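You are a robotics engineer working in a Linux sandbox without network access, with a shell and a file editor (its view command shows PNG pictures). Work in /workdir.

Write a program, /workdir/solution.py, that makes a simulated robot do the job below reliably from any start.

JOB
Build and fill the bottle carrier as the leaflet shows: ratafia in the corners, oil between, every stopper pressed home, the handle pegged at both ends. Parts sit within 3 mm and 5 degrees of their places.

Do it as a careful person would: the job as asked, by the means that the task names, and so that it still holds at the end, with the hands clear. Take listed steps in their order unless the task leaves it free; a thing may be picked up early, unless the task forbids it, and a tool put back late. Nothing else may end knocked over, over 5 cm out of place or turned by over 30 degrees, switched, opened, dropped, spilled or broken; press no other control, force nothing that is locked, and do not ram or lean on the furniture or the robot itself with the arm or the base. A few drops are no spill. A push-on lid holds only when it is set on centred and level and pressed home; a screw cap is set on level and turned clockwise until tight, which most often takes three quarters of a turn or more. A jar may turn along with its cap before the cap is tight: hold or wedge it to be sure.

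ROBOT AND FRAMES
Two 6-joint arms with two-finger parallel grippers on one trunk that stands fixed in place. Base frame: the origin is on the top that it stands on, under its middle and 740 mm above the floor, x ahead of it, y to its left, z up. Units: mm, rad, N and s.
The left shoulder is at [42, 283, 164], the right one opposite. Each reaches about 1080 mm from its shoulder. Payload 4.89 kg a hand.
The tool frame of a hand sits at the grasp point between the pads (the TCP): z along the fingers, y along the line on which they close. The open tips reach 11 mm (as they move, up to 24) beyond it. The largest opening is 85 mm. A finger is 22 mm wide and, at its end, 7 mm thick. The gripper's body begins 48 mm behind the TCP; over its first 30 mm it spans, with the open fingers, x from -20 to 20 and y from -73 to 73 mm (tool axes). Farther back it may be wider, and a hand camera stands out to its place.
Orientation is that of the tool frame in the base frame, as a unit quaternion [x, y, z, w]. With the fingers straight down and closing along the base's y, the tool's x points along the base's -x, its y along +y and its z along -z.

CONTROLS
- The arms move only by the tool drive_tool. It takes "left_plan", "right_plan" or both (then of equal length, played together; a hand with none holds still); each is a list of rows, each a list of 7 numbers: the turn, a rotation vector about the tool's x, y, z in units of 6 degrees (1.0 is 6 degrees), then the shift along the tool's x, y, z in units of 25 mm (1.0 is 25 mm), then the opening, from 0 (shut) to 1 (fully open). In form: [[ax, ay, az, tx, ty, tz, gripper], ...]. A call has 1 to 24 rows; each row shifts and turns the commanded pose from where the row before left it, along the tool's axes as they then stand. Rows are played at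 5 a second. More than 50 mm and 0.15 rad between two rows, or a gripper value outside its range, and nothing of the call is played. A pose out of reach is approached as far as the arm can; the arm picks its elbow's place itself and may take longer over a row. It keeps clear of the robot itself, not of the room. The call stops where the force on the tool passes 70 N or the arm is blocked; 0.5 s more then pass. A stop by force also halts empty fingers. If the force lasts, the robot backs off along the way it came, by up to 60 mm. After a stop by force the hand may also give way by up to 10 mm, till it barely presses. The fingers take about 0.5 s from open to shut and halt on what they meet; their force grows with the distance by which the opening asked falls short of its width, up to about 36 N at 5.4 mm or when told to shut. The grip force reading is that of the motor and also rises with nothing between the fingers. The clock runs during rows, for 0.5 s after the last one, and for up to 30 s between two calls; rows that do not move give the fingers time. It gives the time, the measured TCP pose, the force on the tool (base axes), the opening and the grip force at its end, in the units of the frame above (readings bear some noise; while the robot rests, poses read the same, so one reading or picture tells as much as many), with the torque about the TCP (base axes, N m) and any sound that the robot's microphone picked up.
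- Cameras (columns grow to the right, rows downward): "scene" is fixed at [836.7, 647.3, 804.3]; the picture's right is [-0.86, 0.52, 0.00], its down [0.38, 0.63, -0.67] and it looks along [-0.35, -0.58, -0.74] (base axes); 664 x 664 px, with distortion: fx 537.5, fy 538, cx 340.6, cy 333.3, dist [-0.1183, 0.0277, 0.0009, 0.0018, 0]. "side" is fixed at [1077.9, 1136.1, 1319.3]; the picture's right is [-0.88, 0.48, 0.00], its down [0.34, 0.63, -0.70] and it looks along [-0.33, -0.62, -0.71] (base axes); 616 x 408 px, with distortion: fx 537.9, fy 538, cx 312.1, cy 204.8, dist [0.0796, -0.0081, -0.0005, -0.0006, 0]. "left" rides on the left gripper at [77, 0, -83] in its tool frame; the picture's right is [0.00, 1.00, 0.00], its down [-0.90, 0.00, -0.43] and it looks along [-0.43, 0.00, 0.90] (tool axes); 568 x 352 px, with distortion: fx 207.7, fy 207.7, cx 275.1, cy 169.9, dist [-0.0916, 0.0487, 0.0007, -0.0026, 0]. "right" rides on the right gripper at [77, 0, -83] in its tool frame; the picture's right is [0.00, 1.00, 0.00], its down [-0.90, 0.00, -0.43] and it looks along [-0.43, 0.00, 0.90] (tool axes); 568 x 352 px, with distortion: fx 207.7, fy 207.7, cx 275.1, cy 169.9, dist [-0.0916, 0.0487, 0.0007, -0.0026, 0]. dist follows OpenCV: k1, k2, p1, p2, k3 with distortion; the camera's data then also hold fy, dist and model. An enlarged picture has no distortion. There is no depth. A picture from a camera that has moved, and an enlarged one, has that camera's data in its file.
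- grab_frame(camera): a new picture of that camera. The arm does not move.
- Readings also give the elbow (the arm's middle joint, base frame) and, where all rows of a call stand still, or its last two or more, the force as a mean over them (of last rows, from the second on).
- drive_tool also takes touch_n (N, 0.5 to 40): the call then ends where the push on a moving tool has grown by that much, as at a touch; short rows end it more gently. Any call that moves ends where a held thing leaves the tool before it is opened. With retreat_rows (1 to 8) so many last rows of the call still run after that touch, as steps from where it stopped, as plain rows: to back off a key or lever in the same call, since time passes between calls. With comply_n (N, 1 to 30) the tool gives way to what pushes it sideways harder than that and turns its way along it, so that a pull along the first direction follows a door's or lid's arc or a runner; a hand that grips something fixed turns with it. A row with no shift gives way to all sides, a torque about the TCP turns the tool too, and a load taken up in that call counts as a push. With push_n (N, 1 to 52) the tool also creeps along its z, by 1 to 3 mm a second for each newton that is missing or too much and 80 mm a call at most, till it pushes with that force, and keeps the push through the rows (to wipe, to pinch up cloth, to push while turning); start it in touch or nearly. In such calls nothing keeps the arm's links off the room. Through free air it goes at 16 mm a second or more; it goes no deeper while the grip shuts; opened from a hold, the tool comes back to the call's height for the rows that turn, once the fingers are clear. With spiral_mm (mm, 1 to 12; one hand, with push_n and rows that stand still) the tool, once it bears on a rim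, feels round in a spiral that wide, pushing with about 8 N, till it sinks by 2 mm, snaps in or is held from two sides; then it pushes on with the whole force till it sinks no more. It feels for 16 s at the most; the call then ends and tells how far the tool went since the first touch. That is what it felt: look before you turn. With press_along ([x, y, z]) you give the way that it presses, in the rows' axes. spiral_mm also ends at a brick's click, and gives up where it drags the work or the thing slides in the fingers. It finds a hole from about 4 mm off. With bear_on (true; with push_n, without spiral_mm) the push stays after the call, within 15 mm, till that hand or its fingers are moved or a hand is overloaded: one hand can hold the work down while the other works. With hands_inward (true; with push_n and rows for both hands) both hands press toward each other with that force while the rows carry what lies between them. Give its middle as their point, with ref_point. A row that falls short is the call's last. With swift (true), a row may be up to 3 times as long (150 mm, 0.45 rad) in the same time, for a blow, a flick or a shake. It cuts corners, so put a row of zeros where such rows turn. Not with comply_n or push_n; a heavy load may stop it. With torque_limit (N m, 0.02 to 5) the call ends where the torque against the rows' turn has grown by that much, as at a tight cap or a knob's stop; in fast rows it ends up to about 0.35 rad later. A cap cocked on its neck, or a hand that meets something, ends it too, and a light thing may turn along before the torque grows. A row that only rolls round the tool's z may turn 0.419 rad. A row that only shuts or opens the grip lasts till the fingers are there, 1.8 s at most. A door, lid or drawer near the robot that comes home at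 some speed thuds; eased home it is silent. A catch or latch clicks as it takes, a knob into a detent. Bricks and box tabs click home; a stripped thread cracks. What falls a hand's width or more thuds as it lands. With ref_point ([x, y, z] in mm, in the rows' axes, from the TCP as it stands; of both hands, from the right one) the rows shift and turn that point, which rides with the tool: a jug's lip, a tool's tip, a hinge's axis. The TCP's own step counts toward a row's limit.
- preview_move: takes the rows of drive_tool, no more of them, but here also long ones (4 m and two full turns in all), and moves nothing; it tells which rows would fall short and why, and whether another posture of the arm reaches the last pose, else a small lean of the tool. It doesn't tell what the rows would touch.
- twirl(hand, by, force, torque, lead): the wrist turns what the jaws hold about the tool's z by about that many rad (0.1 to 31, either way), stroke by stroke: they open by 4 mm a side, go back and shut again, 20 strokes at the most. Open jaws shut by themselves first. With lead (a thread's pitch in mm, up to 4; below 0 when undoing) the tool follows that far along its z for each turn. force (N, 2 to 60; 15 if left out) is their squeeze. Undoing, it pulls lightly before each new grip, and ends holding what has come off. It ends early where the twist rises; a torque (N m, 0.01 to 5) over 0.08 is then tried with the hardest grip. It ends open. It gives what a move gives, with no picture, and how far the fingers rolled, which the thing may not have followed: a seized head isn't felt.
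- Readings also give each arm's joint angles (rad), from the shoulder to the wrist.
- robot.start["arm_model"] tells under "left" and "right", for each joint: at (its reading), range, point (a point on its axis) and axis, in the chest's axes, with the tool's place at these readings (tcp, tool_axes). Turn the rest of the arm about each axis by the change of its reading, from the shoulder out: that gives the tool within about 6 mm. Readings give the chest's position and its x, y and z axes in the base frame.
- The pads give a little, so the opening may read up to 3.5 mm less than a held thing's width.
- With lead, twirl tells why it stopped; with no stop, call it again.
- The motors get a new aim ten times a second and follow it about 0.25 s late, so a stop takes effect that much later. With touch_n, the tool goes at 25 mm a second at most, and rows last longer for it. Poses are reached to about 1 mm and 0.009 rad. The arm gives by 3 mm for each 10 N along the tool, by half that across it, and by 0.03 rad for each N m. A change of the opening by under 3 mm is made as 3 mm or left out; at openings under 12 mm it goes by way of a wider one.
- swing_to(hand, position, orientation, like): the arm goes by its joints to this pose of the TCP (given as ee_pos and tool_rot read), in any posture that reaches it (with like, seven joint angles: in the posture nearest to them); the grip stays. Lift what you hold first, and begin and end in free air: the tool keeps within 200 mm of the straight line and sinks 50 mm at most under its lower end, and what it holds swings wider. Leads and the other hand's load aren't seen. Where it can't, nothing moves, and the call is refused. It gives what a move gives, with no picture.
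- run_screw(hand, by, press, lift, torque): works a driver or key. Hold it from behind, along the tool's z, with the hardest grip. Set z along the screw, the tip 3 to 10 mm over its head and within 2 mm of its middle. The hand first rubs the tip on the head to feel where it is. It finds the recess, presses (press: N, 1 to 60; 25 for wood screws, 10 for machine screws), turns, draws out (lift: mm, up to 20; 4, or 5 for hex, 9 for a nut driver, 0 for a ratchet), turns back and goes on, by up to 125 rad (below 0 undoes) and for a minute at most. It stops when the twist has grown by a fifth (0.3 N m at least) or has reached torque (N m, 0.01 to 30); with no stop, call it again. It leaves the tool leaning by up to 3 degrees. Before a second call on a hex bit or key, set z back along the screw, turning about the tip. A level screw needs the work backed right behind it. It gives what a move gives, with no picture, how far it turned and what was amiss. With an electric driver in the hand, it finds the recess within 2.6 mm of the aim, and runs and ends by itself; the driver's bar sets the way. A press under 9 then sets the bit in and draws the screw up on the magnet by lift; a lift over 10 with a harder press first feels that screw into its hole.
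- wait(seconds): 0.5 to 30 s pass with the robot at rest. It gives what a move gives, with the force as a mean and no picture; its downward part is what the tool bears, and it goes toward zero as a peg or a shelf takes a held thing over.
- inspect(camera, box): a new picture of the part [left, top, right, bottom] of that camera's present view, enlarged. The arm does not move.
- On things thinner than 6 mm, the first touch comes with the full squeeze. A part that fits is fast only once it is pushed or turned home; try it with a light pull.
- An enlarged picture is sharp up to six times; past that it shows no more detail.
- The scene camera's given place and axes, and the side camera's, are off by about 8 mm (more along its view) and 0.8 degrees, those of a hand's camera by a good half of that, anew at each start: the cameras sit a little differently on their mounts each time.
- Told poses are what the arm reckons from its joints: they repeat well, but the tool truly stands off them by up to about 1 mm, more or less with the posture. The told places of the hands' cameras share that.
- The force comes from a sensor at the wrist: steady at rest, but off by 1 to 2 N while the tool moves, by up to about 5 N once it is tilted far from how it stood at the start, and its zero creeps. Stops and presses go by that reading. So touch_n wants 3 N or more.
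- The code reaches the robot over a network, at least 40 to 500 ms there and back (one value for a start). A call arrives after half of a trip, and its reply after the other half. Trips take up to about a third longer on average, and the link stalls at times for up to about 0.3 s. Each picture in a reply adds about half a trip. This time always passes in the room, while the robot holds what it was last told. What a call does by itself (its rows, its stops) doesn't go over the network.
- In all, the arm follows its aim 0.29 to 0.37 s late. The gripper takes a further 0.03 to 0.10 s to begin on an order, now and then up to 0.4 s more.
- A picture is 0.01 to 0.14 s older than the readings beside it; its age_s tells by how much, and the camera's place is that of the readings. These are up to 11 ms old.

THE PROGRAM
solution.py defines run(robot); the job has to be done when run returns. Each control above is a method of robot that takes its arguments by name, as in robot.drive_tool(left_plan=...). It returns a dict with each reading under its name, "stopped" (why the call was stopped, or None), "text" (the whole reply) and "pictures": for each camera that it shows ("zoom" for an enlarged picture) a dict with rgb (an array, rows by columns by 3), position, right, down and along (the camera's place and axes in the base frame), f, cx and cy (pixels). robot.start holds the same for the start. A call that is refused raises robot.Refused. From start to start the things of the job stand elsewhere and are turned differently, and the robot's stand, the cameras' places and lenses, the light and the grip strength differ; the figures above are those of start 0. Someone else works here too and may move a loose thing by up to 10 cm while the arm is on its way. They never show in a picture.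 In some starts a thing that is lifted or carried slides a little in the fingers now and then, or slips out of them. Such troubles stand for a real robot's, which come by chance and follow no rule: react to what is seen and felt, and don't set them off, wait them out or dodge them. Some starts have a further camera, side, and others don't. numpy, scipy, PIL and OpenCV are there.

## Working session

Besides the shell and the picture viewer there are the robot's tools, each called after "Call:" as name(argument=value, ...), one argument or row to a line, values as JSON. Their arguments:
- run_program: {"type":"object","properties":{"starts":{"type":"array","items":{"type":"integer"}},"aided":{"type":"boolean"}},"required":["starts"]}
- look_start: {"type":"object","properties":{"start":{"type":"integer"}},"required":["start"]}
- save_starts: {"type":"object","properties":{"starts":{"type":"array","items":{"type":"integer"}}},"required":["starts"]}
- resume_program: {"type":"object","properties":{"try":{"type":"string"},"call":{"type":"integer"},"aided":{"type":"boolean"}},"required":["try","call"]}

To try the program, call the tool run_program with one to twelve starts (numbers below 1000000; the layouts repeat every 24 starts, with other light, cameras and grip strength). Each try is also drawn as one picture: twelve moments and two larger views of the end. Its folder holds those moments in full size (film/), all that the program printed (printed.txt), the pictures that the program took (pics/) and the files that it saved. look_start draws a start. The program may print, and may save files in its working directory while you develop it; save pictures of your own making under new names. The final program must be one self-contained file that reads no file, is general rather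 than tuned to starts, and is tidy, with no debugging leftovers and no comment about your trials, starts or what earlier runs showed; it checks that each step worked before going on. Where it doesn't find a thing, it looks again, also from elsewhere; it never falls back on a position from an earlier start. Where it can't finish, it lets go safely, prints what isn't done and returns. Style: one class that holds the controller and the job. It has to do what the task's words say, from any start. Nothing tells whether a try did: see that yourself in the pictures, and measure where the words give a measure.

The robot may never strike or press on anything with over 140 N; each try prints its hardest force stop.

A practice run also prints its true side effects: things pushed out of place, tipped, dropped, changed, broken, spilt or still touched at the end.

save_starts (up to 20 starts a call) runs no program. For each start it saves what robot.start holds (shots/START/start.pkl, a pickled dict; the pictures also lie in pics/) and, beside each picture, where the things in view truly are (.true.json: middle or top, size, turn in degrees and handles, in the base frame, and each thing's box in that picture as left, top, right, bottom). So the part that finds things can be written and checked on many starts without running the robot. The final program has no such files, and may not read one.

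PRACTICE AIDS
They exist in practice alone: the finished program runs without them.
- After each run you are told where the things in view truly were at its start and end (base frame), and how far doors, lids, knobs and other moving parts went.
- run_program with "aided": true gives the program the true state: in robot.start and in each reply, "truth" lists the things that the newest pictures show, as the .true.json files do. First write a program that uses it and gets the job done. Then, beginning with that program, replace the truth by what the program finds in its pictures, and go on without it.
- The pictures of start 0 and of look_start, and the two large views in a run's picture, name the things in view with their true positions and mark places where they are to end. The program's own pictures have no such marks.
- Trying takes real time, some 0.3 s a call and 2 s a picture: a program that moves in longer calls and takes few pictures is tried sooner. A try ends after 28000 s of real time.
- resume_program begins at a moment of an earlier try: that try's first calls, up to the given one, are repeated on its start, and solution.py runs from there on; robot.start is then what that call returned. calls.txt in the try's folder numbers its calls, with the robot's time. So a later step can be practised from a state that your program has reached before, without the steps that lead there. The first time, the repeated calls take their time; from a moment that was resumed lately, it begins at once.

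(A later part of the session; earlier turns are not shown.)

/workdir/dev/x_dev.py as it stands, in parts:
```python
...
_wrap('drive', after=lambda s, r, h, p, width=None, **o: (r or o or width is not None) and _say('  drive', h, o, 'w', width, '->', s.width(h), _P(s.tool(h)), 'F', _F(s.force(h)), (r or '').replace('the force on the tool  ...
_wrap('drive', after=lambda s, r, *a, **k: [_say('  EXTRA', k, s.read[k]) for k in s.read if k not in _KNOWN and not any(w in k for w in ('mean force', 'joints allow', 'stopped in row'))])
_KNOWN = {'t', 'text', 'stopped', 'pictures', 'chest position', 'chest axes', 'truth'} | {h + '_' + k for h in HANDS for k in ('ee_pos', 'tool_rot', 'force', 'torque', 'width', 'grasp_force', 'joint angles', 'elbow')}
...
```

Call:
run_program(
  starts=[3,11],
)

```text
start 3: the program ran to its end; ended at 1231 s after 480 calls; force stops 0; side effects: none; picture: runs/029_start3/film.png
truly, at the start (base frame, mm): wooden bottle carrier middle [438.0, 37.0, 29.0], turned 93.0 degrees; long divider middle [365.0, -185.0, 37.0], turned 83.0 degrees; short divider middle [454.0, -196.0, 37.0], turned 83.0 degrees; short divider middle [410.0, -190.0, 37.0], turned 83.0 degrees; small ratafia bottle middle [584.0, -93.0, 63.0], turned -86.0 degrees; small oil bottle middle [519.0, -201.0, 63.0], turned 101.0 degrees; small ratafia bottle middle [532.0, -291.0, 63.0], turned 94.0 degrees; small ratafia bottle middle [498.0, 220.0, 63.0], turned 105.0 degrees; small oil bottle middle [480.0, 348.0, 63.0], turned 89.0 degrees; small ratafia bottle middle [611.0, 246.0, 63.0], turned 83.0 degrees; carrier handle middle [464.0, 475.0, 100.0], turned 178.0 degrees; handle peg middle [615.0, 45.0, 9.0], turned -90.0 degrees;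 handle peg middle [559.0, 111.0, 9.0], turned -84.0 degrees; cork stopper middle [368.0, 191.0, 21.0], turned 75.0 degrees; cork stopper middle [381.0, 237.0, 21.0], turned 75.0 degrees; cork stopper middle [393.0, 284.0, 21.0], turned 75.0 degrees
truly, at the end (base frame, mm): wooden bottle carrier middle [440.0, 38.0, 29.0], turned 92.0 degrees; long divider middle [440.0, 38.0, 31.0], turned 92.0 degrees; short divider middle [440.0, 11.0, 31.0], turned -178.0 degrees; short divider middle [439.0, 65.0, 31.0], turned 2.0 degrees; small ratafia bottle middle [469.0, -14.0, 69.0], turned -144.0 degrees; small oil bottle middle [467.0, 39.0, 69.0], turned 133.0 degrees; small ratafia bottle middle [466.0, 92.0, 69.0], turned 96.0 degrees; small ratafia bottle middle [416.0, -16.0, 69.0], turned 48.0 degrees; small oil bottle middle [415.0, 36.0, 69.0], turned 61.0 degrees; small ratafia bottle middle [412.0, 88.0, 69.0], turned 25.0 degrees; carrier handle middle [440.0, 38.0, 100.0], turned 92.0 degrees; handle peg middle [436.0, 137.0, 35.0], turned 92.0 degrees; handle peg middle [443.0, -61.0, 35.0], turned -88.0 degrees; cork stopper middle [416.0, -16.0, 132.0], turned 37.0 degrees; cork stopper middle [466.0, 92.0, 132.0], turned -163.0 degrees; cork stopper middle [415.0, 36.0, 132.0], turned 107.0 degrees
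Trouble: the fingers did not close on the peg

start 11: the program ran to its end; ended at 1414 s after 641 calls; force stops 0; side effects: none; picture: runs/029_start11/film.png
truly, at the start (base frame, mm): wooden bottle carrier middle [432.0, -25.0, 29.0], turned 93.0 degrees; long divider middle [349.0, -270.0, 37.0], turned 94.0 degrees; short divider middle [438.0, -265.0, 37.0], turned 94.0 degrees; short divider middle [394.0, -267.0, 37.0], turned 94.0 degrees; small ratafia bottle middle [645.0, -99.0, 63.0], turned 99.0 degrees; small oil bottle middle [609.0, -248.0, 63.0], turned 61.0 degrees; small ratafia bottle middle [501.0, -334.0, 63.0], turned 118.0 degrees; small ratafia bottle middle [528.0, 144.0, 63.0], turned 92.0 degrees; small oil bottle middle [512.0, 220.0, 63.0], turned -154.0 degrees; small ratafia bottle middle [620.0, 152.0, 63.0], turned -106.0 degrees; carrier handle middle [365.0, 389.0, 100.0], turned -178.0 degrees; handle peg middle [658.0, -28.0, 9.0], turned -65.0 degrees; handle peg middle [651.0, 71.0, 9.0], turned 58.0 degrees; cork stopper middle [406.0, 122.0, 21.0], turned 91.0 degrees; cork stopper middle [405.0, 170.0, 21.0], turned 91.0 degrees; cork stopper middle [404.0, 218.0, 21.0], turned 91.0 degrees
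truly, at the end (base frame, mm): wooden bottle carrier middle [434.0, -16.0, 29.0], turned 94.0 degrees; long divider middle [434.0, -16.0, 31.0], turned -86.0 degrees; short divider middle [432.0, 11.0, 31.0], turned -176.0 degrees; short divider middle [436.0, -42.0, 31.0], turned -176.0 degrees; small ratafia bottle middle [413.0, -71.0, 69.0], turned 106.0 degrees; small oil bottle middle [408.0, -16.0, 69.0], turned 96.0 degrees; small ratafia bottle middle [404.0, 36.0, 69.0], turned -178.0 degrees; small ratafia bottle middle [465.0, -67.0, 69.0], turned 66.0 degrees; small oil bottle middle [461.0, -14.0, 69.0], turned -179.0 degrees; small ratafia bottle middle [457.0, 40.0, 69.0], turned -102.0 degrees; carrier handle middle [434.0, -16.0, 100.0], turned 94.0 degrees; handle peg middle [441.0, -114.0, 35.0], turned -86.0 degrees; handle peg middle [427.0, 84.0, 35.0], turned 95.0 degrees; cork stopper middle [413.0, -71.0, 132.0], turned 138.0 degrees; cork stopper middle [404.0, 36.0, 132.0], turned 46.0 degrees; cork stopper middle [408.0, -16.0, 132.0], turned 136.0 degrees
Trouble: the short divider does not go in
```

```bash
cd /workdir; cat /tmp/sim_all.txt; ls runs/029_start11 runs/029_start11/film; head -c 600 runs/029_start11/printed.txt; grep -n -E "PICK|slide_in|watch|PRINT" runs/029_start11/log.txt | cut -c1-130 | head -30
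```

```text
0 FAIL no cork was found within reach in fill/bring_to_hand seat 12 least 2 rows 1738 cpu 77 ['moved carrier 63mm -20deg']
== 0 leaflet (278 88 0 | 6.84) carrier (476 -29 0 | 60.04)
   left cork (410 318 6 | 0.00) holds 0 targets [] ['q-0.09/-0.03/-0 leaflet h115 a-23 c99; cork h3 a115 c99; tray h5 a126 c99; tray h5 a128 c99', 'q-0.09/-0.12/-0 leaflet h133 a-16 c99']
   right cork (410 318 6 | 0.00) holds 0 targets [] ['q0.96/0.92/1 walls h426 a-15 c99; cork h3 a115 c99; tray h5 a126 c99; tray h5 a128 c99', 'q0.96/0.89/1 walls h422 a-15 c99']
   left cork (414 270 6 | 0.00) holds 0 targets [] ['q0.05/0.02/0 leaflet h113 a-9 c99; cork h3 a115 c99; tray h5 a128 c99; tray h5 a128 c99; tray h5 a126 c99', 'q0.05/-0.07/0 leaflet h131 a-2 c99']
   right cork (414 270 6 | 0.00) holds 0 targets [] ['q0.92/0.81/0 walls h429 a-11 c99; cork h3 a115 c99; tray h5 a128 c99; tray h5 a128 c99; tray h5 a126 c99', 'q0.92/0.78/0 walls h425 a-11 c99']
   left cork (362 315 6 | 0.00) holds 0 targets [] ['q-0.10/-0.16/-0 leaflet h74 a-14 c99; tray h5 a128 c99; tray h5 a126 c99', 'q-0.10/-0.26/-0 leaflet h91 a-9 c99']
   right cork (362 315 6 | 0.00) holds 0 targets [] ['q1.01/0.86/1 walls h379 a-19 c99; tray h5 a128 c99; tray h5 a126 c99', 'q1.01/0.83/1 walls h374 a-19 c99']
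1 ok least 2 rows 2722 cpu 105 ['moved carrier 102mm 30deg', 'moved bottle 89mm 0deg', 'moved peg 146mm -150deg']
3 ok least 13 rows 2668 cpu 65 ['moved peg 0mm 30deg']
2 ok least 4 rows 2713 cpu 122 ['moved carrier 45mm 10deg', 'moved peg 89mm 0deg']
4 ok least 5 rows 2538 cpu 73 []
5 ok least 10 rows 2556 cpu 56 ['moved peg 0mm 60deg']
6 ok least 9 rows 2549 cpu 64 ['moved peg 40mm -0deg']
7 ok least 12 rows 2343 cpu 62 []
9 ok least 5 rows 2542 cpu 57 []
8 FAIL no peg was found within reach in fill/bring_to_hand seat 17 least 7 rows 2321 cpu 76 ['moved carrier 0mm -20deg']
== 8 leaflet (280 -55 0 | -7.23) carrier (482 -8 0 | 52.97)
   left peg (624 -62 9 | 126.50) holds 0 targets [] ['q0.58/1.04/2 leaflet h312 a-22 c99', 'q0.58/1.02/2 leaflet h322 a-18 c99']
   right peg (624 -62 9 | 126.50) holds 0 targets [] ['q0.20/0.65/-2 leaflet h312 a-26 c99', 'q0.20/0.61/-2 leaflet h322 a-25 c99']
  peg left (416 -95 36 | 52.97) ['q0.92/0.59/1 walls h426 a-11 c99; carrier h3 a107 c99', 'q0.98/0.63/1 walls h404 a-16 c99', 'q0.99/0.51/1 walls h385 a-17 c99']
  peg right (416 -95 36 | 52.97) ['q0.32/0.15/-0 carrier h3 a106 c99', 'q0.25/0.07/-0 ', 'q0.22/-0.34/-0 ']
10 FAIL no cork was found within reach in fill/bring_to_hand seat 14 least 15 rows 2005 cpu 53 []
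== 10 leaflet (302 16 0 | -3.86) carrier (469 -5 0 | 86.68)
   left cork (354 249 6 | 0.00) holds 0 targets [] ['q0.12/-0.10/0 tray h5 a126 c99; tray h5 a128 c99', 'q0.12/-0.19/0 handle h-4 a30 c99']
   right cork (354 249 6 | 0.00) holds 0 targets [] ['q0.97/0.72/1 walls h371 a-16 c99; tray h5 a126 c99; tray h5 a128 c99', 'q0.97/0.68/1 walls h366 a-16 c99; handle h-4 a30 c99']
11 ok least 9 rows 2614 cpu 61 ['moved peg 0mm -60deg']
12 ok least 6 rows 2583 cpu 59 ['moved peg 0mm 30deg']
13 ok least 10 rows 2530 cpu 59 ['moved peg 0mm -60deg']
14 ok least 9 rows 2628 cpu 58 ['moved peg 20mm -30deg']
15 FAIL no peg was found within reach in fill/bring_to_hand seat 17 least 17 rows 2443 cpu 58 ['moved peg 20mm 90deg']
== 15 leaflet (394 124 0 | -173.93) carrier (190 0 0 | 90.04)
   left peg (78 50 9 | 124.79) holds 0 targets [] ['no IK', 'no IK']
   right peg (78 50 9 | 124.79) holds 0 targets [] ['q1.00/0.20/-1 post h-16 a24 c99; carrier h-4 a57 c99; short divider h5 a65 c99; cork h1 a7 c99; cork h-2 a-8 c99; cork h-4 a21 c99; bottle h-16 a26 c99; bottle h-17 a13 c99; bottle h1 a-1 c99', 'q1.00/0.09/-1 post h-18 a49 c99; cork h-6 a25 c99; cork h6 a15 c99; cork h-3 a36 c99; bottle h-9 a46 c99; bottle h-6 a36 c99']
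  peg left (190 -108 36 | 90.04) ['q1.16/0.54/2 carrier h3 a106 c99', 'q1.18/0.61/2 ', 'q1.19/0.53/2 ']
  peg right (190 -108 36 | 90.04) ['no IK', 'no IK', 'q0.11/-0.95/-1 ']
16 ok least 9 rows 2532 cpu 65 ['moved peg 20mm -30deg', 'moved peg 28mm -0deg']
17 ok least 12 rows 2640 cpu 70 ['moved carrier 0mm -20deg', 'moved peg 0mm -30deg']
18 ok least 4 rows 2741 cpu 75 ['moved peg 0mm 30deg', 'moved peg 28mm -0deg']
19 ok least 3 rows 2701 cpu 64 ['moved carrier 45mm 0deg', 'moved peg 0mm -30deg']
20 ok least 1 rows 2802 cpu 66 ['moved carrier 0mm 20deg', 'moved peg 60mm 60deg', 'moved peg 0mm -30deg']
21 ok least 2 rows 2622 cpu 65 ['moved peg 0mm -30deg']
22 ok least 5 rows 2749 cpu 83 ['moved peg 0mm 30deg', 'moved peg 20mm 0deg']
23 ok least 2 rows 2586 cpu 71 ['moved peg 28mm 90deg']
runs/029_start11:
calls.txt
dev.pkl
film
film.png
log.txt
pics
printed.txt
solution.py

runs/029_start11/film:
00_0s.png
01_40s.png
02_107s.png
03_172s.png
04_240s.png
05_331s.png
06_473s.png
07_661s.png
08_863s.png
09_1064s.png
10_1245s.png
11_1414s.png
Trouble: the short divider does not go in
17:  67.5 #33 PICK right long divider (348.7 -270.7 12.0|93.7 t0.0) heading -86 tilt 0 cpu 32
26: 134.2 #45   watch True (557.2 46.0 290.1|30.2 t29.9)
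36: 150.9 #58   slide_in True short -0.53
39: 155.2 #60 PICK right short divider (438.7 -264.2 12.0|93.6 t0.0) heading -86 tilt 0 cpu 38
48: 212.2 #81   watch True (432.1 145.4 291.0|90.2 t29.9)
69: 276.9 #120   slide_in False short 59.21
86: 322.4 #147   slide_in False short 58.78
102: 365.2 #171   slide_in False short 58.95
103: 365.2 #171 PRINT Trouble: the short divider does not go in
114: 431.1 #190   watch True (431.8 151.0 290.0|90.2 t30.1)
133: 472.9 #217   slide_in False short 58.91
147: 516.2 #243   slide_in True short -0.59
150: 520.4 #245 PICK right short divider (391.5 -254.4 12.0|93.5 t0.0) heading -87 tilt 0 cpu 58
159: 563.5 #260   watch True (436.8 101.4 290.6|89.9 t30.1)
169: 578.4 #272   slide_in True short -0.45
172: 582.7 #274 PICK right bottle (609.3 -247.2 0.0|0.0 t0.0) heading -0 tilt 0 cpu 64
185: 628.1 #292   slide_in True short 3.53
188: 632.4 #294 PICK left bottle (511.4 219.4 0.0|0.0 t0.0) heading -0 tilt 0 cpu 66
201: 681.9 #315   slide_in True short 1.86
204: 686.1 #317 PICK right bottle (501.2 -333.9 0.0|0.0 t0.0) heading -0 tilt 0 cpu 73
217: 742.5 #340   slide_in True short 2.26
220: 746.8 #342 PICK left bottle (619.0 151.8 0.0|0.0 t0.0) heading -0 tilt 0 cpu 77
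233: 805.5 #369   slide_in True short 2.23
236: 809.8 #371 PICK right bottle (645.0 -98.5 0.0|0.0 t0.0) heading 30 tilt 0 cpu 82
249: 858.6 #391   slide_in True short 3.91
252: 862.9 #393 PICK left bottle (527.3 143.3 0.0|0.0 t0.0) heading -30 tilt 0 cpu 86
265: 910.5 #412   slide_in True short 1.86
268: 914.7 #414 PICK left cork (403.4 217.8 6.0|0.0 t0.0) heading -40 tilt 0 cpu 89
280: 943.6 #425   slide_in True short 1.90
287: 958.4 #432 PICK left cork (355.1 217.0 6.0|0.0 t0.0) heading -40 tilt 0 cpu 92
```

View /workdir/runs/029_start11/film.png

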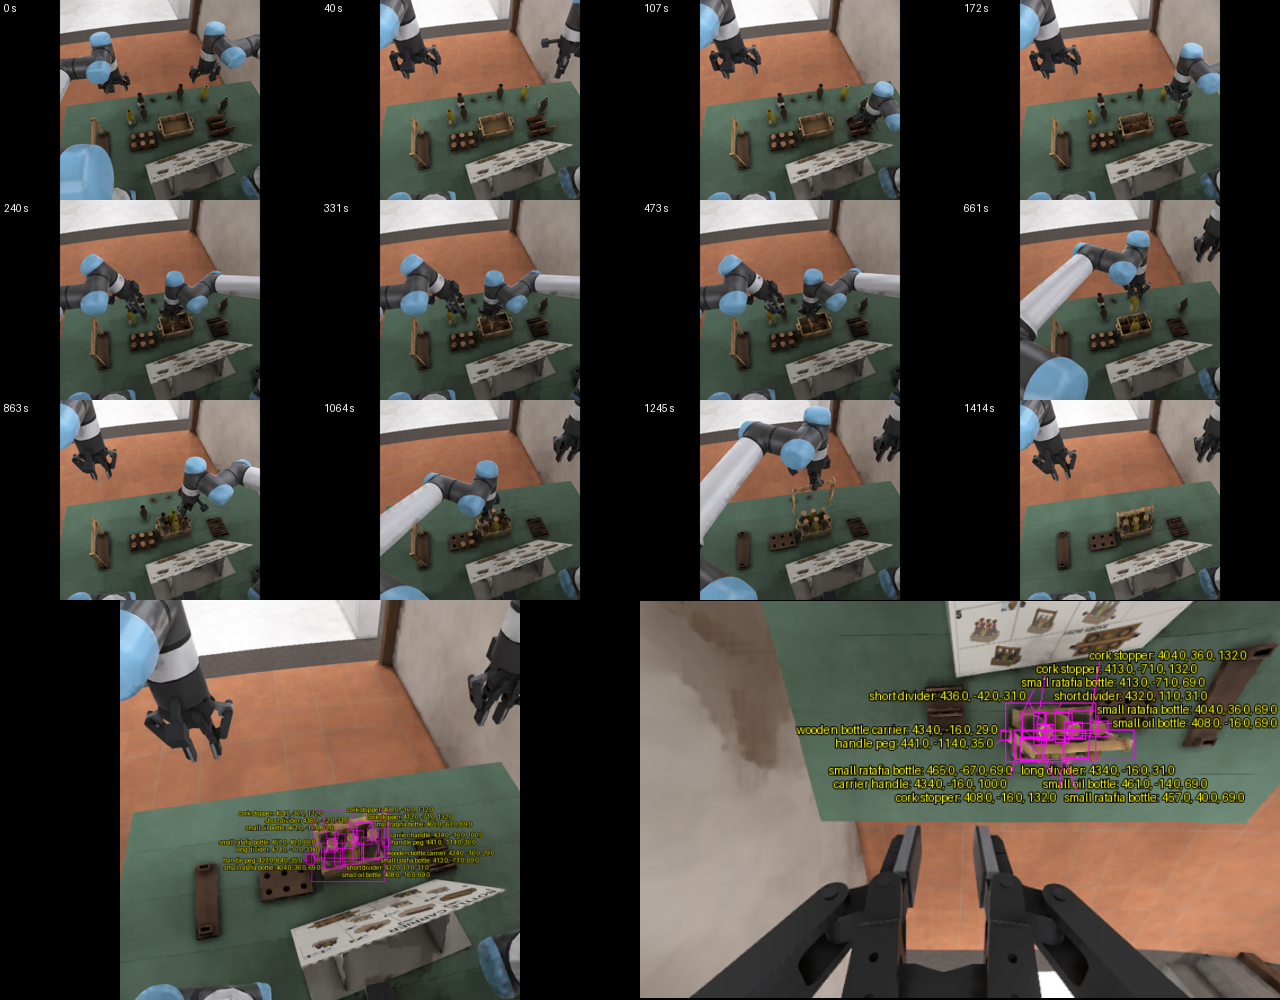

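```bash
cd /workdir; sed -n '17,170p' runs/029_start11/log.txt | grep -v -E "CHECK" | cut -c1-170 | sed 's/drive right //; s/w None -> //; s/stopped in row/row/; s/(right hand): //; s/touch_n/t/' | awk '!/settle/' | head -120
```

```text
  67.5 #33 PICK right long divider (348.7 -270.7 12.0|93.7 t0.0) heading -86 tilt 0 cpu 32
  99.3 #34   {} w 22 -> 21.4 (410.4 -255.9 509.8|-179.9 t0.3) F [-0.8 0.4 0.0]  
 104.3 #36   fit0 long divider [18] sh 0.98 n 284 d [0.5 1.5 0.0] [1.6 -0.0 -0.0] (347.3 -270.2 12.0|93.7 t1.6)
 109.2 #38   {'t': 6} 21.4 (348.3 -270.0 69.4|93.6 t1.6) F [-0.5 0.3 0.5]  
 110.8 #39   {} w 0 -> 4.7 (348.5 -270.0 69.3|93.7 t1.5) F [0.4 0.0 0.6]  
 134.2 #45   drive left {} w 85.0 -> 85.0 (557.2 46.0 290.1|30.2 t29.9) F [-0.6 -0.1 0.9]  
 134.2 #45   watch True (557.2 46.0 290.1|30.2 t29.9)
 134.2 #46   fit1 carrier [19] sh 0.92 n 344 d [-0.1 -0.2 0.0] [0.0 0.0 0.2] (432.0 -24.8 0.0|93.6 t0.0)
 134.2 #48   fit2 carrier [21] sh 0.81 n 343 d [-0.0 0.1 -0.2] [0.0 0.0 -0.2] (431.8 -24.9 -0.2|93.4 t0.0)
 134.2 #48   fit3 long divider [20, 21] sh 0.93 n 524 d [-0.1 0.0 0.2] [-0.9 -0.1 0.1] (430.0 -24.2 80.5|-86.7 t1.0)
 137.3 #50   fit4 carrier [22] sh 0.81 n 281 d [0.0 -0.3 0.0] [0.0 0.0 -0.2] (432.2 -24.8 0.0|93.4 t0.0)
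 137.3 #52   fit5 carrier [24] sh 0.80 n 328 d [-0.2 0.3 -0.0] [0.0 0.0 0.0] (431.9 -25.1 -0.0|93.4 t0.0)
 137.3 #52   fit6 long divider [23, 24] sh 0.93 n 501 d [0.1 0.2 -0.7] [-0.3 -0.2 -0.2] (431.2 -24.8 64.5|-86.4 t0.3)
 147.3 #57   {'t': 4} 4.7 (431.9 -24.7 111.3|-86.4 t0.9) F [-0.2 -0.4 0.5]  
 150.9 #58   {'t': 6} 4.7 (431.6 -24.3 63.4|-86.4 t0.9) F [-0.3 -0.1 1.2] row 13 TO 
 150.9 #58   slide_in True short -0.53
 152.6 #59   {} w 17 -> 16.8 (431.5 -24.3 63.4|-86.4 t0.9) F [-0.2 -0.2 0.7]  
 155.2 #60 PICK right short divider (438.7 -264.2 12.0|93.6 t0.0) heading -86 tilt 0 cpu 38
 166.0 #63   {} w 22 -> 21.8 (431.2 -24.3 132.9|-86.4 t1.3) F [-0.3 0.1 0.0]  
 175.8 #66   fit7 short divider [25] sh 1.00 n 153 d [-0.3 1.1 -0.0] [-0.1 0.0 0.3] (437.7 -264.5 12.0|93.9 t0.1)
 187.1 #72   {'t': 6} 21.8 (439.4 -288.5 69.1|94.1 t0.3) F [-0.3 0.0 0.1]  
 195.2 #77   {} w 0 -> 4.7 (439.6 -288.6 68.7|93.6 t0.3) F [-0.5 -0.1 0.8]  
 212.2 #81   drive left {} w 85.0 -> 85.0 (432.1 145.4 291.0|90.2 t29.9) F [-1.4 -0.2 0.9]  
 212.2 #81   watch True (432.1 145.4 291.0|90.2 t29.9)
 212.2 #82   fit8 carrier [26] sh 0.75 n 375 d [-0.1 -0.1 0.0] [0.0 0.0 0.2] (432.3 -24.9 0.0|93.6 t0.0)
 212.2 #84   fit9 carrier [28] sh 0.91 n 365 d [0.2 -0.3 0.4] [0.0 0.1 -0.1] (432.6 -24.8 0.4|93.5 t0.1)
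 212.2 #84   fit10 short divider [27, 28] sh 0.94 n 338 d [0.1 -0.0 0.3] [1.4 0.2 -0.2] (431.1 0.9 80.6|-176.9 t1.1)
 215.1 #86   fit11 carrier [29] sh 0.68 n 336 d [-0.1 0.1 0.0] [0.0 0.0 0.1] (432.2 -25.0 0.0|93.7 t0.0)
 215.1 #88   fit12 carrier [31] sh 0.96 n 390 d [0.3 -0.4 0.4] [0.0 0.1 -0.2] (432.6 -24.7 0.4|93.5 t0.1)
 215.1 #88   fit13 short divider [30, 31] sh 0.91 n 334 d [0.1 -0.0 0.0] [0.5 -0.5 -0.2] (430.3 1.0 65.4|-176.6 t0.7)
 224.9 #93   {'t': 4} 4.7 (454.7 2.8 109.9|-176.0 t2.0) F [-0.3 -1.0 1.7]  
 227.2 #94   {'t': 6} 4.7 (454.7 3.0 87.8|-176.0 t2.0) F [-0.1 0.1 1.5] row 8 TOU 
 239.9 #101   {'t': 4} 4.7 (454.8 3.4 109.9|-176.0 t1.9) F [-0.3 0.3 0.4]  
 242.2 #102   {'t': 6} 4.7 (454.9 3.6 87.9|-176.0 t1.9) F [-0.8 0.0 2.3] row 8 TOU 
 254.7 #109   {'t': 4} 4.7 (455.5 2.3 114.1|-176.3 t2.3) F [-0.6 -0.1 1.2] row 5 TOU 
 262.1 #113   {'t': 4} 4.7 (454.9 2.4 109.8|-176.3 t2.3) F [0.1 0.0 0.3]  
 264.3 #114   {'t': 6} 4.7 (454.9 2.7 88.0|-176.3 t2.1) F [-0.1 -0.2 1.9] row 8 TOU 
 272.3 #118   {'t': 4} 4.7 (454.8 3.0 109.8|-176.3 t2.3) F [0.2 0.0 0.2]  
 274.5 #119   {'t': 6} 4.7 (455.1 3.3 87.9|-176.3 t2.3) F [-0.3 -0.2 2.0] row 8 TOU 
 276.9 #120   slide_in False short 59.21
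 278.8 #122   fit14 carrier [32] sh 0.70 n 345 d [2.9 -0.6 0.0] [0.0 0.0 -0.0] (432.6 -22.1 0.0|93.7 t0.0)
 278.8 #124   fit15 carrier [34] sh 0.96 n 392 d [-0.5 -0.3 0.3] [-0.0 0.0 -0.1] (433.0 -22.6 0.3|93.6 t0.0)
 278.8 #124   fit16 short divider [33, 34] sh 0.96 n 353 d [-0.2 0.2 -1.4] [-0.2 -0.0 -0.1] (430.7 2.5 63.4|-176.1 t0.2)
 290.4 #130   {'t': 4} 4.7 (454.8 4.9 110.9|-175.9 t2.0) F [-0.1 0.3 0.4]  
 291.7 #131   {'t': 6} 4.7 (455.1 4.7 108.9|-176.0 t1.8) F [-0.3 -0.6 -0.1] row 3 TOU 
 299.2 #135   {'t': 4} 4.7 (454.9 5.5 110.9|-176.0 t1.8) F [-0.1 0.3 0.4]  
 301.6 #136   {'t': 6} 4.7 (455.2 5.5 87.9|-176.0 t1.8) F [0.1 0.2 1.7] row 8 TOU 
 307.8 #139   {'t': 4} 4.7 (455.7 6.5 114.3|-176.0 t1.8) F [-0.5 0.5 0.5] row 6 TOU 
 313.4 #142   {'t': 4} 4.7 (454.1 5.9 114.3|-176.0 t1.8) F [0.7 0.0 1.6] row 6 TOU 
 319.1 #145   {'t': 4} 4.7 (454.4 6.6 110.7|-176.0 t1.8) F [-0.2 0.3 0.0]  
 320.4 #146   {'t': 6} 4.7 (454.8 6.7 108.8|-176.2 t1.9) F [-0.2 0.1 -0.3] row 3 TOU 
 322.4 #147   slide_in False short 58.78
 324.2 #149   fit17 carrier [35] sh 0.69 n 341 d [2.7 -0.4 0.0] [0.0 0.0 0.3] (432.8 -19.4 0.0|93.9 t0.0)
 324.2 #151   fit18 carrier [37] sh 0.94 n 385 d [-0.5 -0.3 0.4] [-0.0 0.0 -0.0] (433.1 -19.8 0.4|93.9 t0.0)
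 324.2 #151   fit19 short divider [36, 37] sh 0.94 n 348 d [0.1 0.1 -0.2] [0.1 -0.1 -0.1] (430.4 4.3 64.5|-176.5 t0.3)
 331.1 #154   {'t': 4} 4.7 (455.3 7.6 113.9|-175.8 t2.3) F [-1.1 0.2 0.2] row 6 TOU 
 337.7 #157   {'t': 4} 4.7 (456.7 8.7 114.8|-175.7 t2.0) F [-0.7 0.4 0.5] row 6 TOU 
 344.2 #160   {'t': 4} 4.7 (454.1 8.8 114.3|-175.8 t2.0) F [0.1 0.4 0.7] row 6 TOU 
 350.0 #163   {'t': 4} 4.7 (455.2 10.5 112.9|-175.7 t2.0) F [-0.3 0.1 0.6] row 6 TOU 
 351.2 #164   {'t': 6} 4.7 (455.1 10.5 112.9|-175.7 t2.0) F [-0.3 0.3 1.0] row 3 TOU 
 360.4 #169   {'t': 4} 4.7 (455.4 7.1 111.6|-175.7 t2.0) F [-0.5 0.3 0.1]  
 362.7 #170   {'t': 6} 4.7 (455.8 8.2 87.8|-175.7 t2.0) F [-0.3 -0.3 1.8] row 8 TOU 
 365.2 #171   slide_in False short 58.95
 365.2 #171 PRINT Trouble: the short divider does not go in
 381.7 #175   drive left {} w 85.0 -> 85.0 (429.6 264.7 429.4|-60.0 t0.1) F [0.5 -0.7 0.5]  
 386.7 #177   drive left {} w 85.0 -> 85.0 (429.7 264.7 429.8|180.0 t0.2) F [0.0 -0.7 0.8]  
 391.6 #179   drive left {} w 85.0 -> 85.0 (429.7 264.6 429.3|60.3 t0.0) F [0.0 0.1 0.8]  
 395.1 #181   drive left {} w 85.0 -> 85.0 (439.4 129.9 429.5|1.1 t0.2) F [-0.2 0.4 0.7]  
 400.1 #183   drive left {} w 85.0 -> 85.0 (439.4 130.1 429.1|120.0 t0.1) F [0.0 0.1 0.8]  
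 405.0 #185   drive left {} w 85.0 -> 85.0 (439.4 130.2 429.3|-120.2 t0.1) F [-0.1 -0.1 1.0]  
 408.6 #187 STOCK True leafle(281.9 -39.7 0.0|9.2 t0.0) carrie(433.0 -19.0 0.0|94.1 t0.0) handle(364.5 388.3 12.0|2.4 t0.0) short (391.5 -254.4 12.0|93.5 t0.0) cork(404.4
 431.1 #190   drive left {} w 85.0 -> 85.0 (431.8 151.0 290.0|90.2 t30.1) F [0.0 -0.1 1.2]  
 431.1 #190   watch True (431.8 151.0 290.0|90.2 t30.1)
 431.1 #191   fit20 carrier [44] sh 0.70 n 354 d [0.6 -0.3 0.0] [0.0 0.0 -0.0] (433.2 -18.4 0.0|94.1 t0.0)
 431.1 #193   fit21 carrier [46] sh 0.92 n 380 d [-0.1 -0.4 0.4] [-0.0 -0.0 0.0] (433.6 -18.5 0.4|94.2 t0.0)
 431.1 #193   fit22 short divider [45, 46] sh 0.84 n 313 d [-0.1 -0.3 0.4] [0.2 0.4 0.2] (431.6 7.8 80.2|-175.3 t0.6)
 434.2 #195   fit23 carrier [47] sh 0.70 n 345 d [0.1 0.0 0.0] [0.0 0.0 0.1] (433.2 -18.3 0.0|94.2 t0.0)
 434.2 #197   fit24 carrier [49] sh 0.95 n 387 d [-0.3 -0.4 0.1] [-0.0 0.0 -0.1] (433.6 -18.6 0.1|94.1 t0.0)
 434.2 #197   fit25 short divider [48, 49] sh 0.87 n 323 d [0.5 -0.0 0.2] [-0.3 -0.1 0.1] (430.8 8.4 65.5|-175.7 t0.2)
 440.9 #200   {'t': 4} 4.7 (455.8 9.6 113.6|-175.8 t2.1) F [-0.5 0.3 -0.3] row 6 TOU 
 446.7 #203   {'t': 4} 4.7 (455.7 9.6 113.7|-175.8 t2.1) F [-0.1 0.4 0.2] row 6 TOU 
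 452.1 #206   {'t': 4} 4.7 (455.9 10.1 113.9|-175.8 t2.1) F [-0.6 0.4 0.4] row 6 TOU 
 461.1 #211   {'t': 4} 4.7 (455.7 9.9 111.0|-175.6 t1.5) F [-0.1 0.1 0.6]  
 462.3 #212   {'t': 6} 4.7 (456.1 9.7 109.5|-175.8 t1.4) F [-0.4 0.7 -0.1] row 3 TOU 
 468.2 #215   {'t': 4} 4.7 (455.5 10.2 110.9|-175.7 t2.0) F [-0.5 0.7 0.4]  
 470.5 #216   {'t': 6} 4.7 (456.2 10.8 87.7|-175.7 t2.0) F [-0.5 -0.1 1.7] row 8 TOU 
 472.9 #217   slide_in False short 58.91
 474.8 #219   fit26 carrier [50] sh 0.71 n 351 d [2.9 -0.7 0.0] [0.0 0.0 0.1] (433.6 -15.4 0.0|94.3 t0.0)
 474.8 #221   fit27 carrier [52] sh 0.95 n 387 d [-0.3 -0.2 0.4] [-0.0 -0.0 -0.0] (433.9 -15.6 0.4|94.2 t0.0)
 474.8 #221   fit28 short divider [51, 52] sh 0.90 n 334 d [-0.3 -0.1 -0.3] [0.1 -0.2 -0.3] (431.8 9.4 64.7|-175.9 t0.0)
 483.0 #225   {'t': 4} 4.7 (456.0 12.2 113.7|-175.7 t2.0) F [-0.7 0.9 0.5] row 6 TOU 
 491.9 #230   {'t': 4} 4.7 (455.8 11.2 111.2|-175.7 t2.0) F [-0.2 0.5 0.3]  
 493.2 #231   {'t': 6} 4.7 (456.0 11.2 109.1|-175.7 t2.0) F [-0.2 0.0 -0.4] row 3 TOU 
 502.0 #236   {'t': 4} 4.7 (456.5 13.1 114.4|-175.7 t2.0) F [-0.3 0.7 1.0] row 5 TOU 
 512.5 #242   {'t': 4} 4.7 (455.4 11.9 111.6|-175.7 t2.0) F [-0.3 0.7 0.5]  
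 516.2 #243   {'t': 6} 4.7 (455.4 12.3 63.1|-175.6 t1.6) F [-0.1 1.0 1.0] row 13 TO 
 516.2 #243   slide_in True short -0.59
 517.8 #244   {} w 17 -> 16.8 (455.4 12.2 63.1|-175.7 t2.1) F [-0.1 -0.2 0.7]  
 520.4 #245 PICK right short divider (391.5 -254.4 12.0|93.5 t0.0) heading -87 tilt 0 cpu 58
 528.1 #247   {} w 22 -> 21.8 (455.7 12.6 132.8|-175.7 t2.1) F [0.1 0.2 -0.4]  
 535.4 #250   fit29 short divider [53] sh 0.95 n 178 d [-8.5 -0.6 -0.0] [-0.1 0.0 0.1] (392.6 -262.9 12.0|93.5 t0.1)
 543.3 #254   {'t': 6} 21.8 (394.8 -286.3 68.4|93.7 t0.4) F [-0.2 0.0 0.3]  
 546.5 #256   {} w 0 -> 4.7 (393.9 -286.7 69.0|93.7 t0.3) F [-0.7 0.4 0.6]  
 563.5 #260   drive left {} w 85.0 -> 85.0 (436.8 101.4 290.6|89.9 t30.1) F [0.0 -0.2 1.8]  
 563.5 #260   watch True (436.8 101.4 290.6|89.9 t30.1)
 563.5 #261   fit30 carrier [54] sh 0.69 n 348 d [-0.2 -0.1 0.0] [0.0 0.0 -0.0] (433.7 -15.6 0.0|94.3 t0.0)
 563.5 #263   fit31 carrier [56] sh 0.89 n 362 d [0.2 -0.5 -0.1] [-0.0 0.0 -0.0] (434.2 -15.3 -0.1|94.2 t0.0)
 563.5 #263   fit32 short divider [55, 56] sh 0.96 n 348 d [-4.5 0.0 -0.4] [1.3 -0.4 0.1] (440.7 -42.9 79.4|-175.6 t1.8)
 566.4 #265   fit33 carrier [57] sh 0.61 n 322 d [0.1 -0.3 0.0] [0.0 0.0 0.1] (434.0 -15.5 0.0|94.3 t0.0)
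 566.4 #267   fit34 carrier [59] sh 0.95 n 372 d [0.1 -0.3 -0.0] [-0.0 -0.0 -0.1] (434.3 -15.4 -0.0|94.3 t0.0)
 566.4 #267   fit35 short divider [58, 59] sh 0.94 n 342 d [-0.2 0.2 -0.4] [0.4 0.2 0.1] (435.7 -43.1 64.7|-175.5 t0.6)
 574.6 #271   {'t': 4} 4.7 (454.5 -40.6 110.7|-175.5 t1.7) F [-0.3 0.4 -0.1]  
 578.4 #272   {'t': 6} 4.7 (454.8 -40.3 63.3|-175.5 t1.6) F [0.4 0.8 1.1] row 13 TO 
 578.4 #272   slide_in True short -0.45
 580.0 #273   {} w 17 -> 16.8 (454.8 -40.3 63.3|-175.5 t1.6) F [-0.1 0.6 0.7]  
```

```bash
cd /workdir; ls; wc -l dev/p*.py; cat dev/mk.sh; cat dev/ed.py; ls runs | tail -8
```

```text
__pycache__
dev
pics
runs
shots
solution.py
start0
  218 dev/p1_geom.py
  263 dev/p2_parts.py
  160 dev/p3_vision.py
  173 dev/p4_search.py
  374 dev/p5_core.py
  486 dev/p6_job.py
   47 dev/probe_lib.py
 1721 total
cd /workdir; cat dev/p[1-7]_*.py $@ > solution.py; python3 -m py_compile solution.py && wc -l solution.py
p1,p2,p3,p4,p5,p6=('/workdir/dev/'+n for n in ('p1_geom.py','p2_parts.py','p3_vision.py','p4_search.py','p5_core.py','p6_job.py'))
def sub(f,a,b,n=1):
    s=open(f).read(); assert s.count(a)>=1,(f,a); open(f,'w').write(s.replace(a,b) if n==0 else s.replace(a,b,n))
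def between(f,a,b,new):
    s=open(f).read(); i=s.index(a); j=len(s) if b is None else s.index(b,i); open(f,'w').write(s[:i]+new+s[j:])
026_start20
026_start21
026_start22
026_start23
027_start20
028_start0
029_start11
029_start3
```

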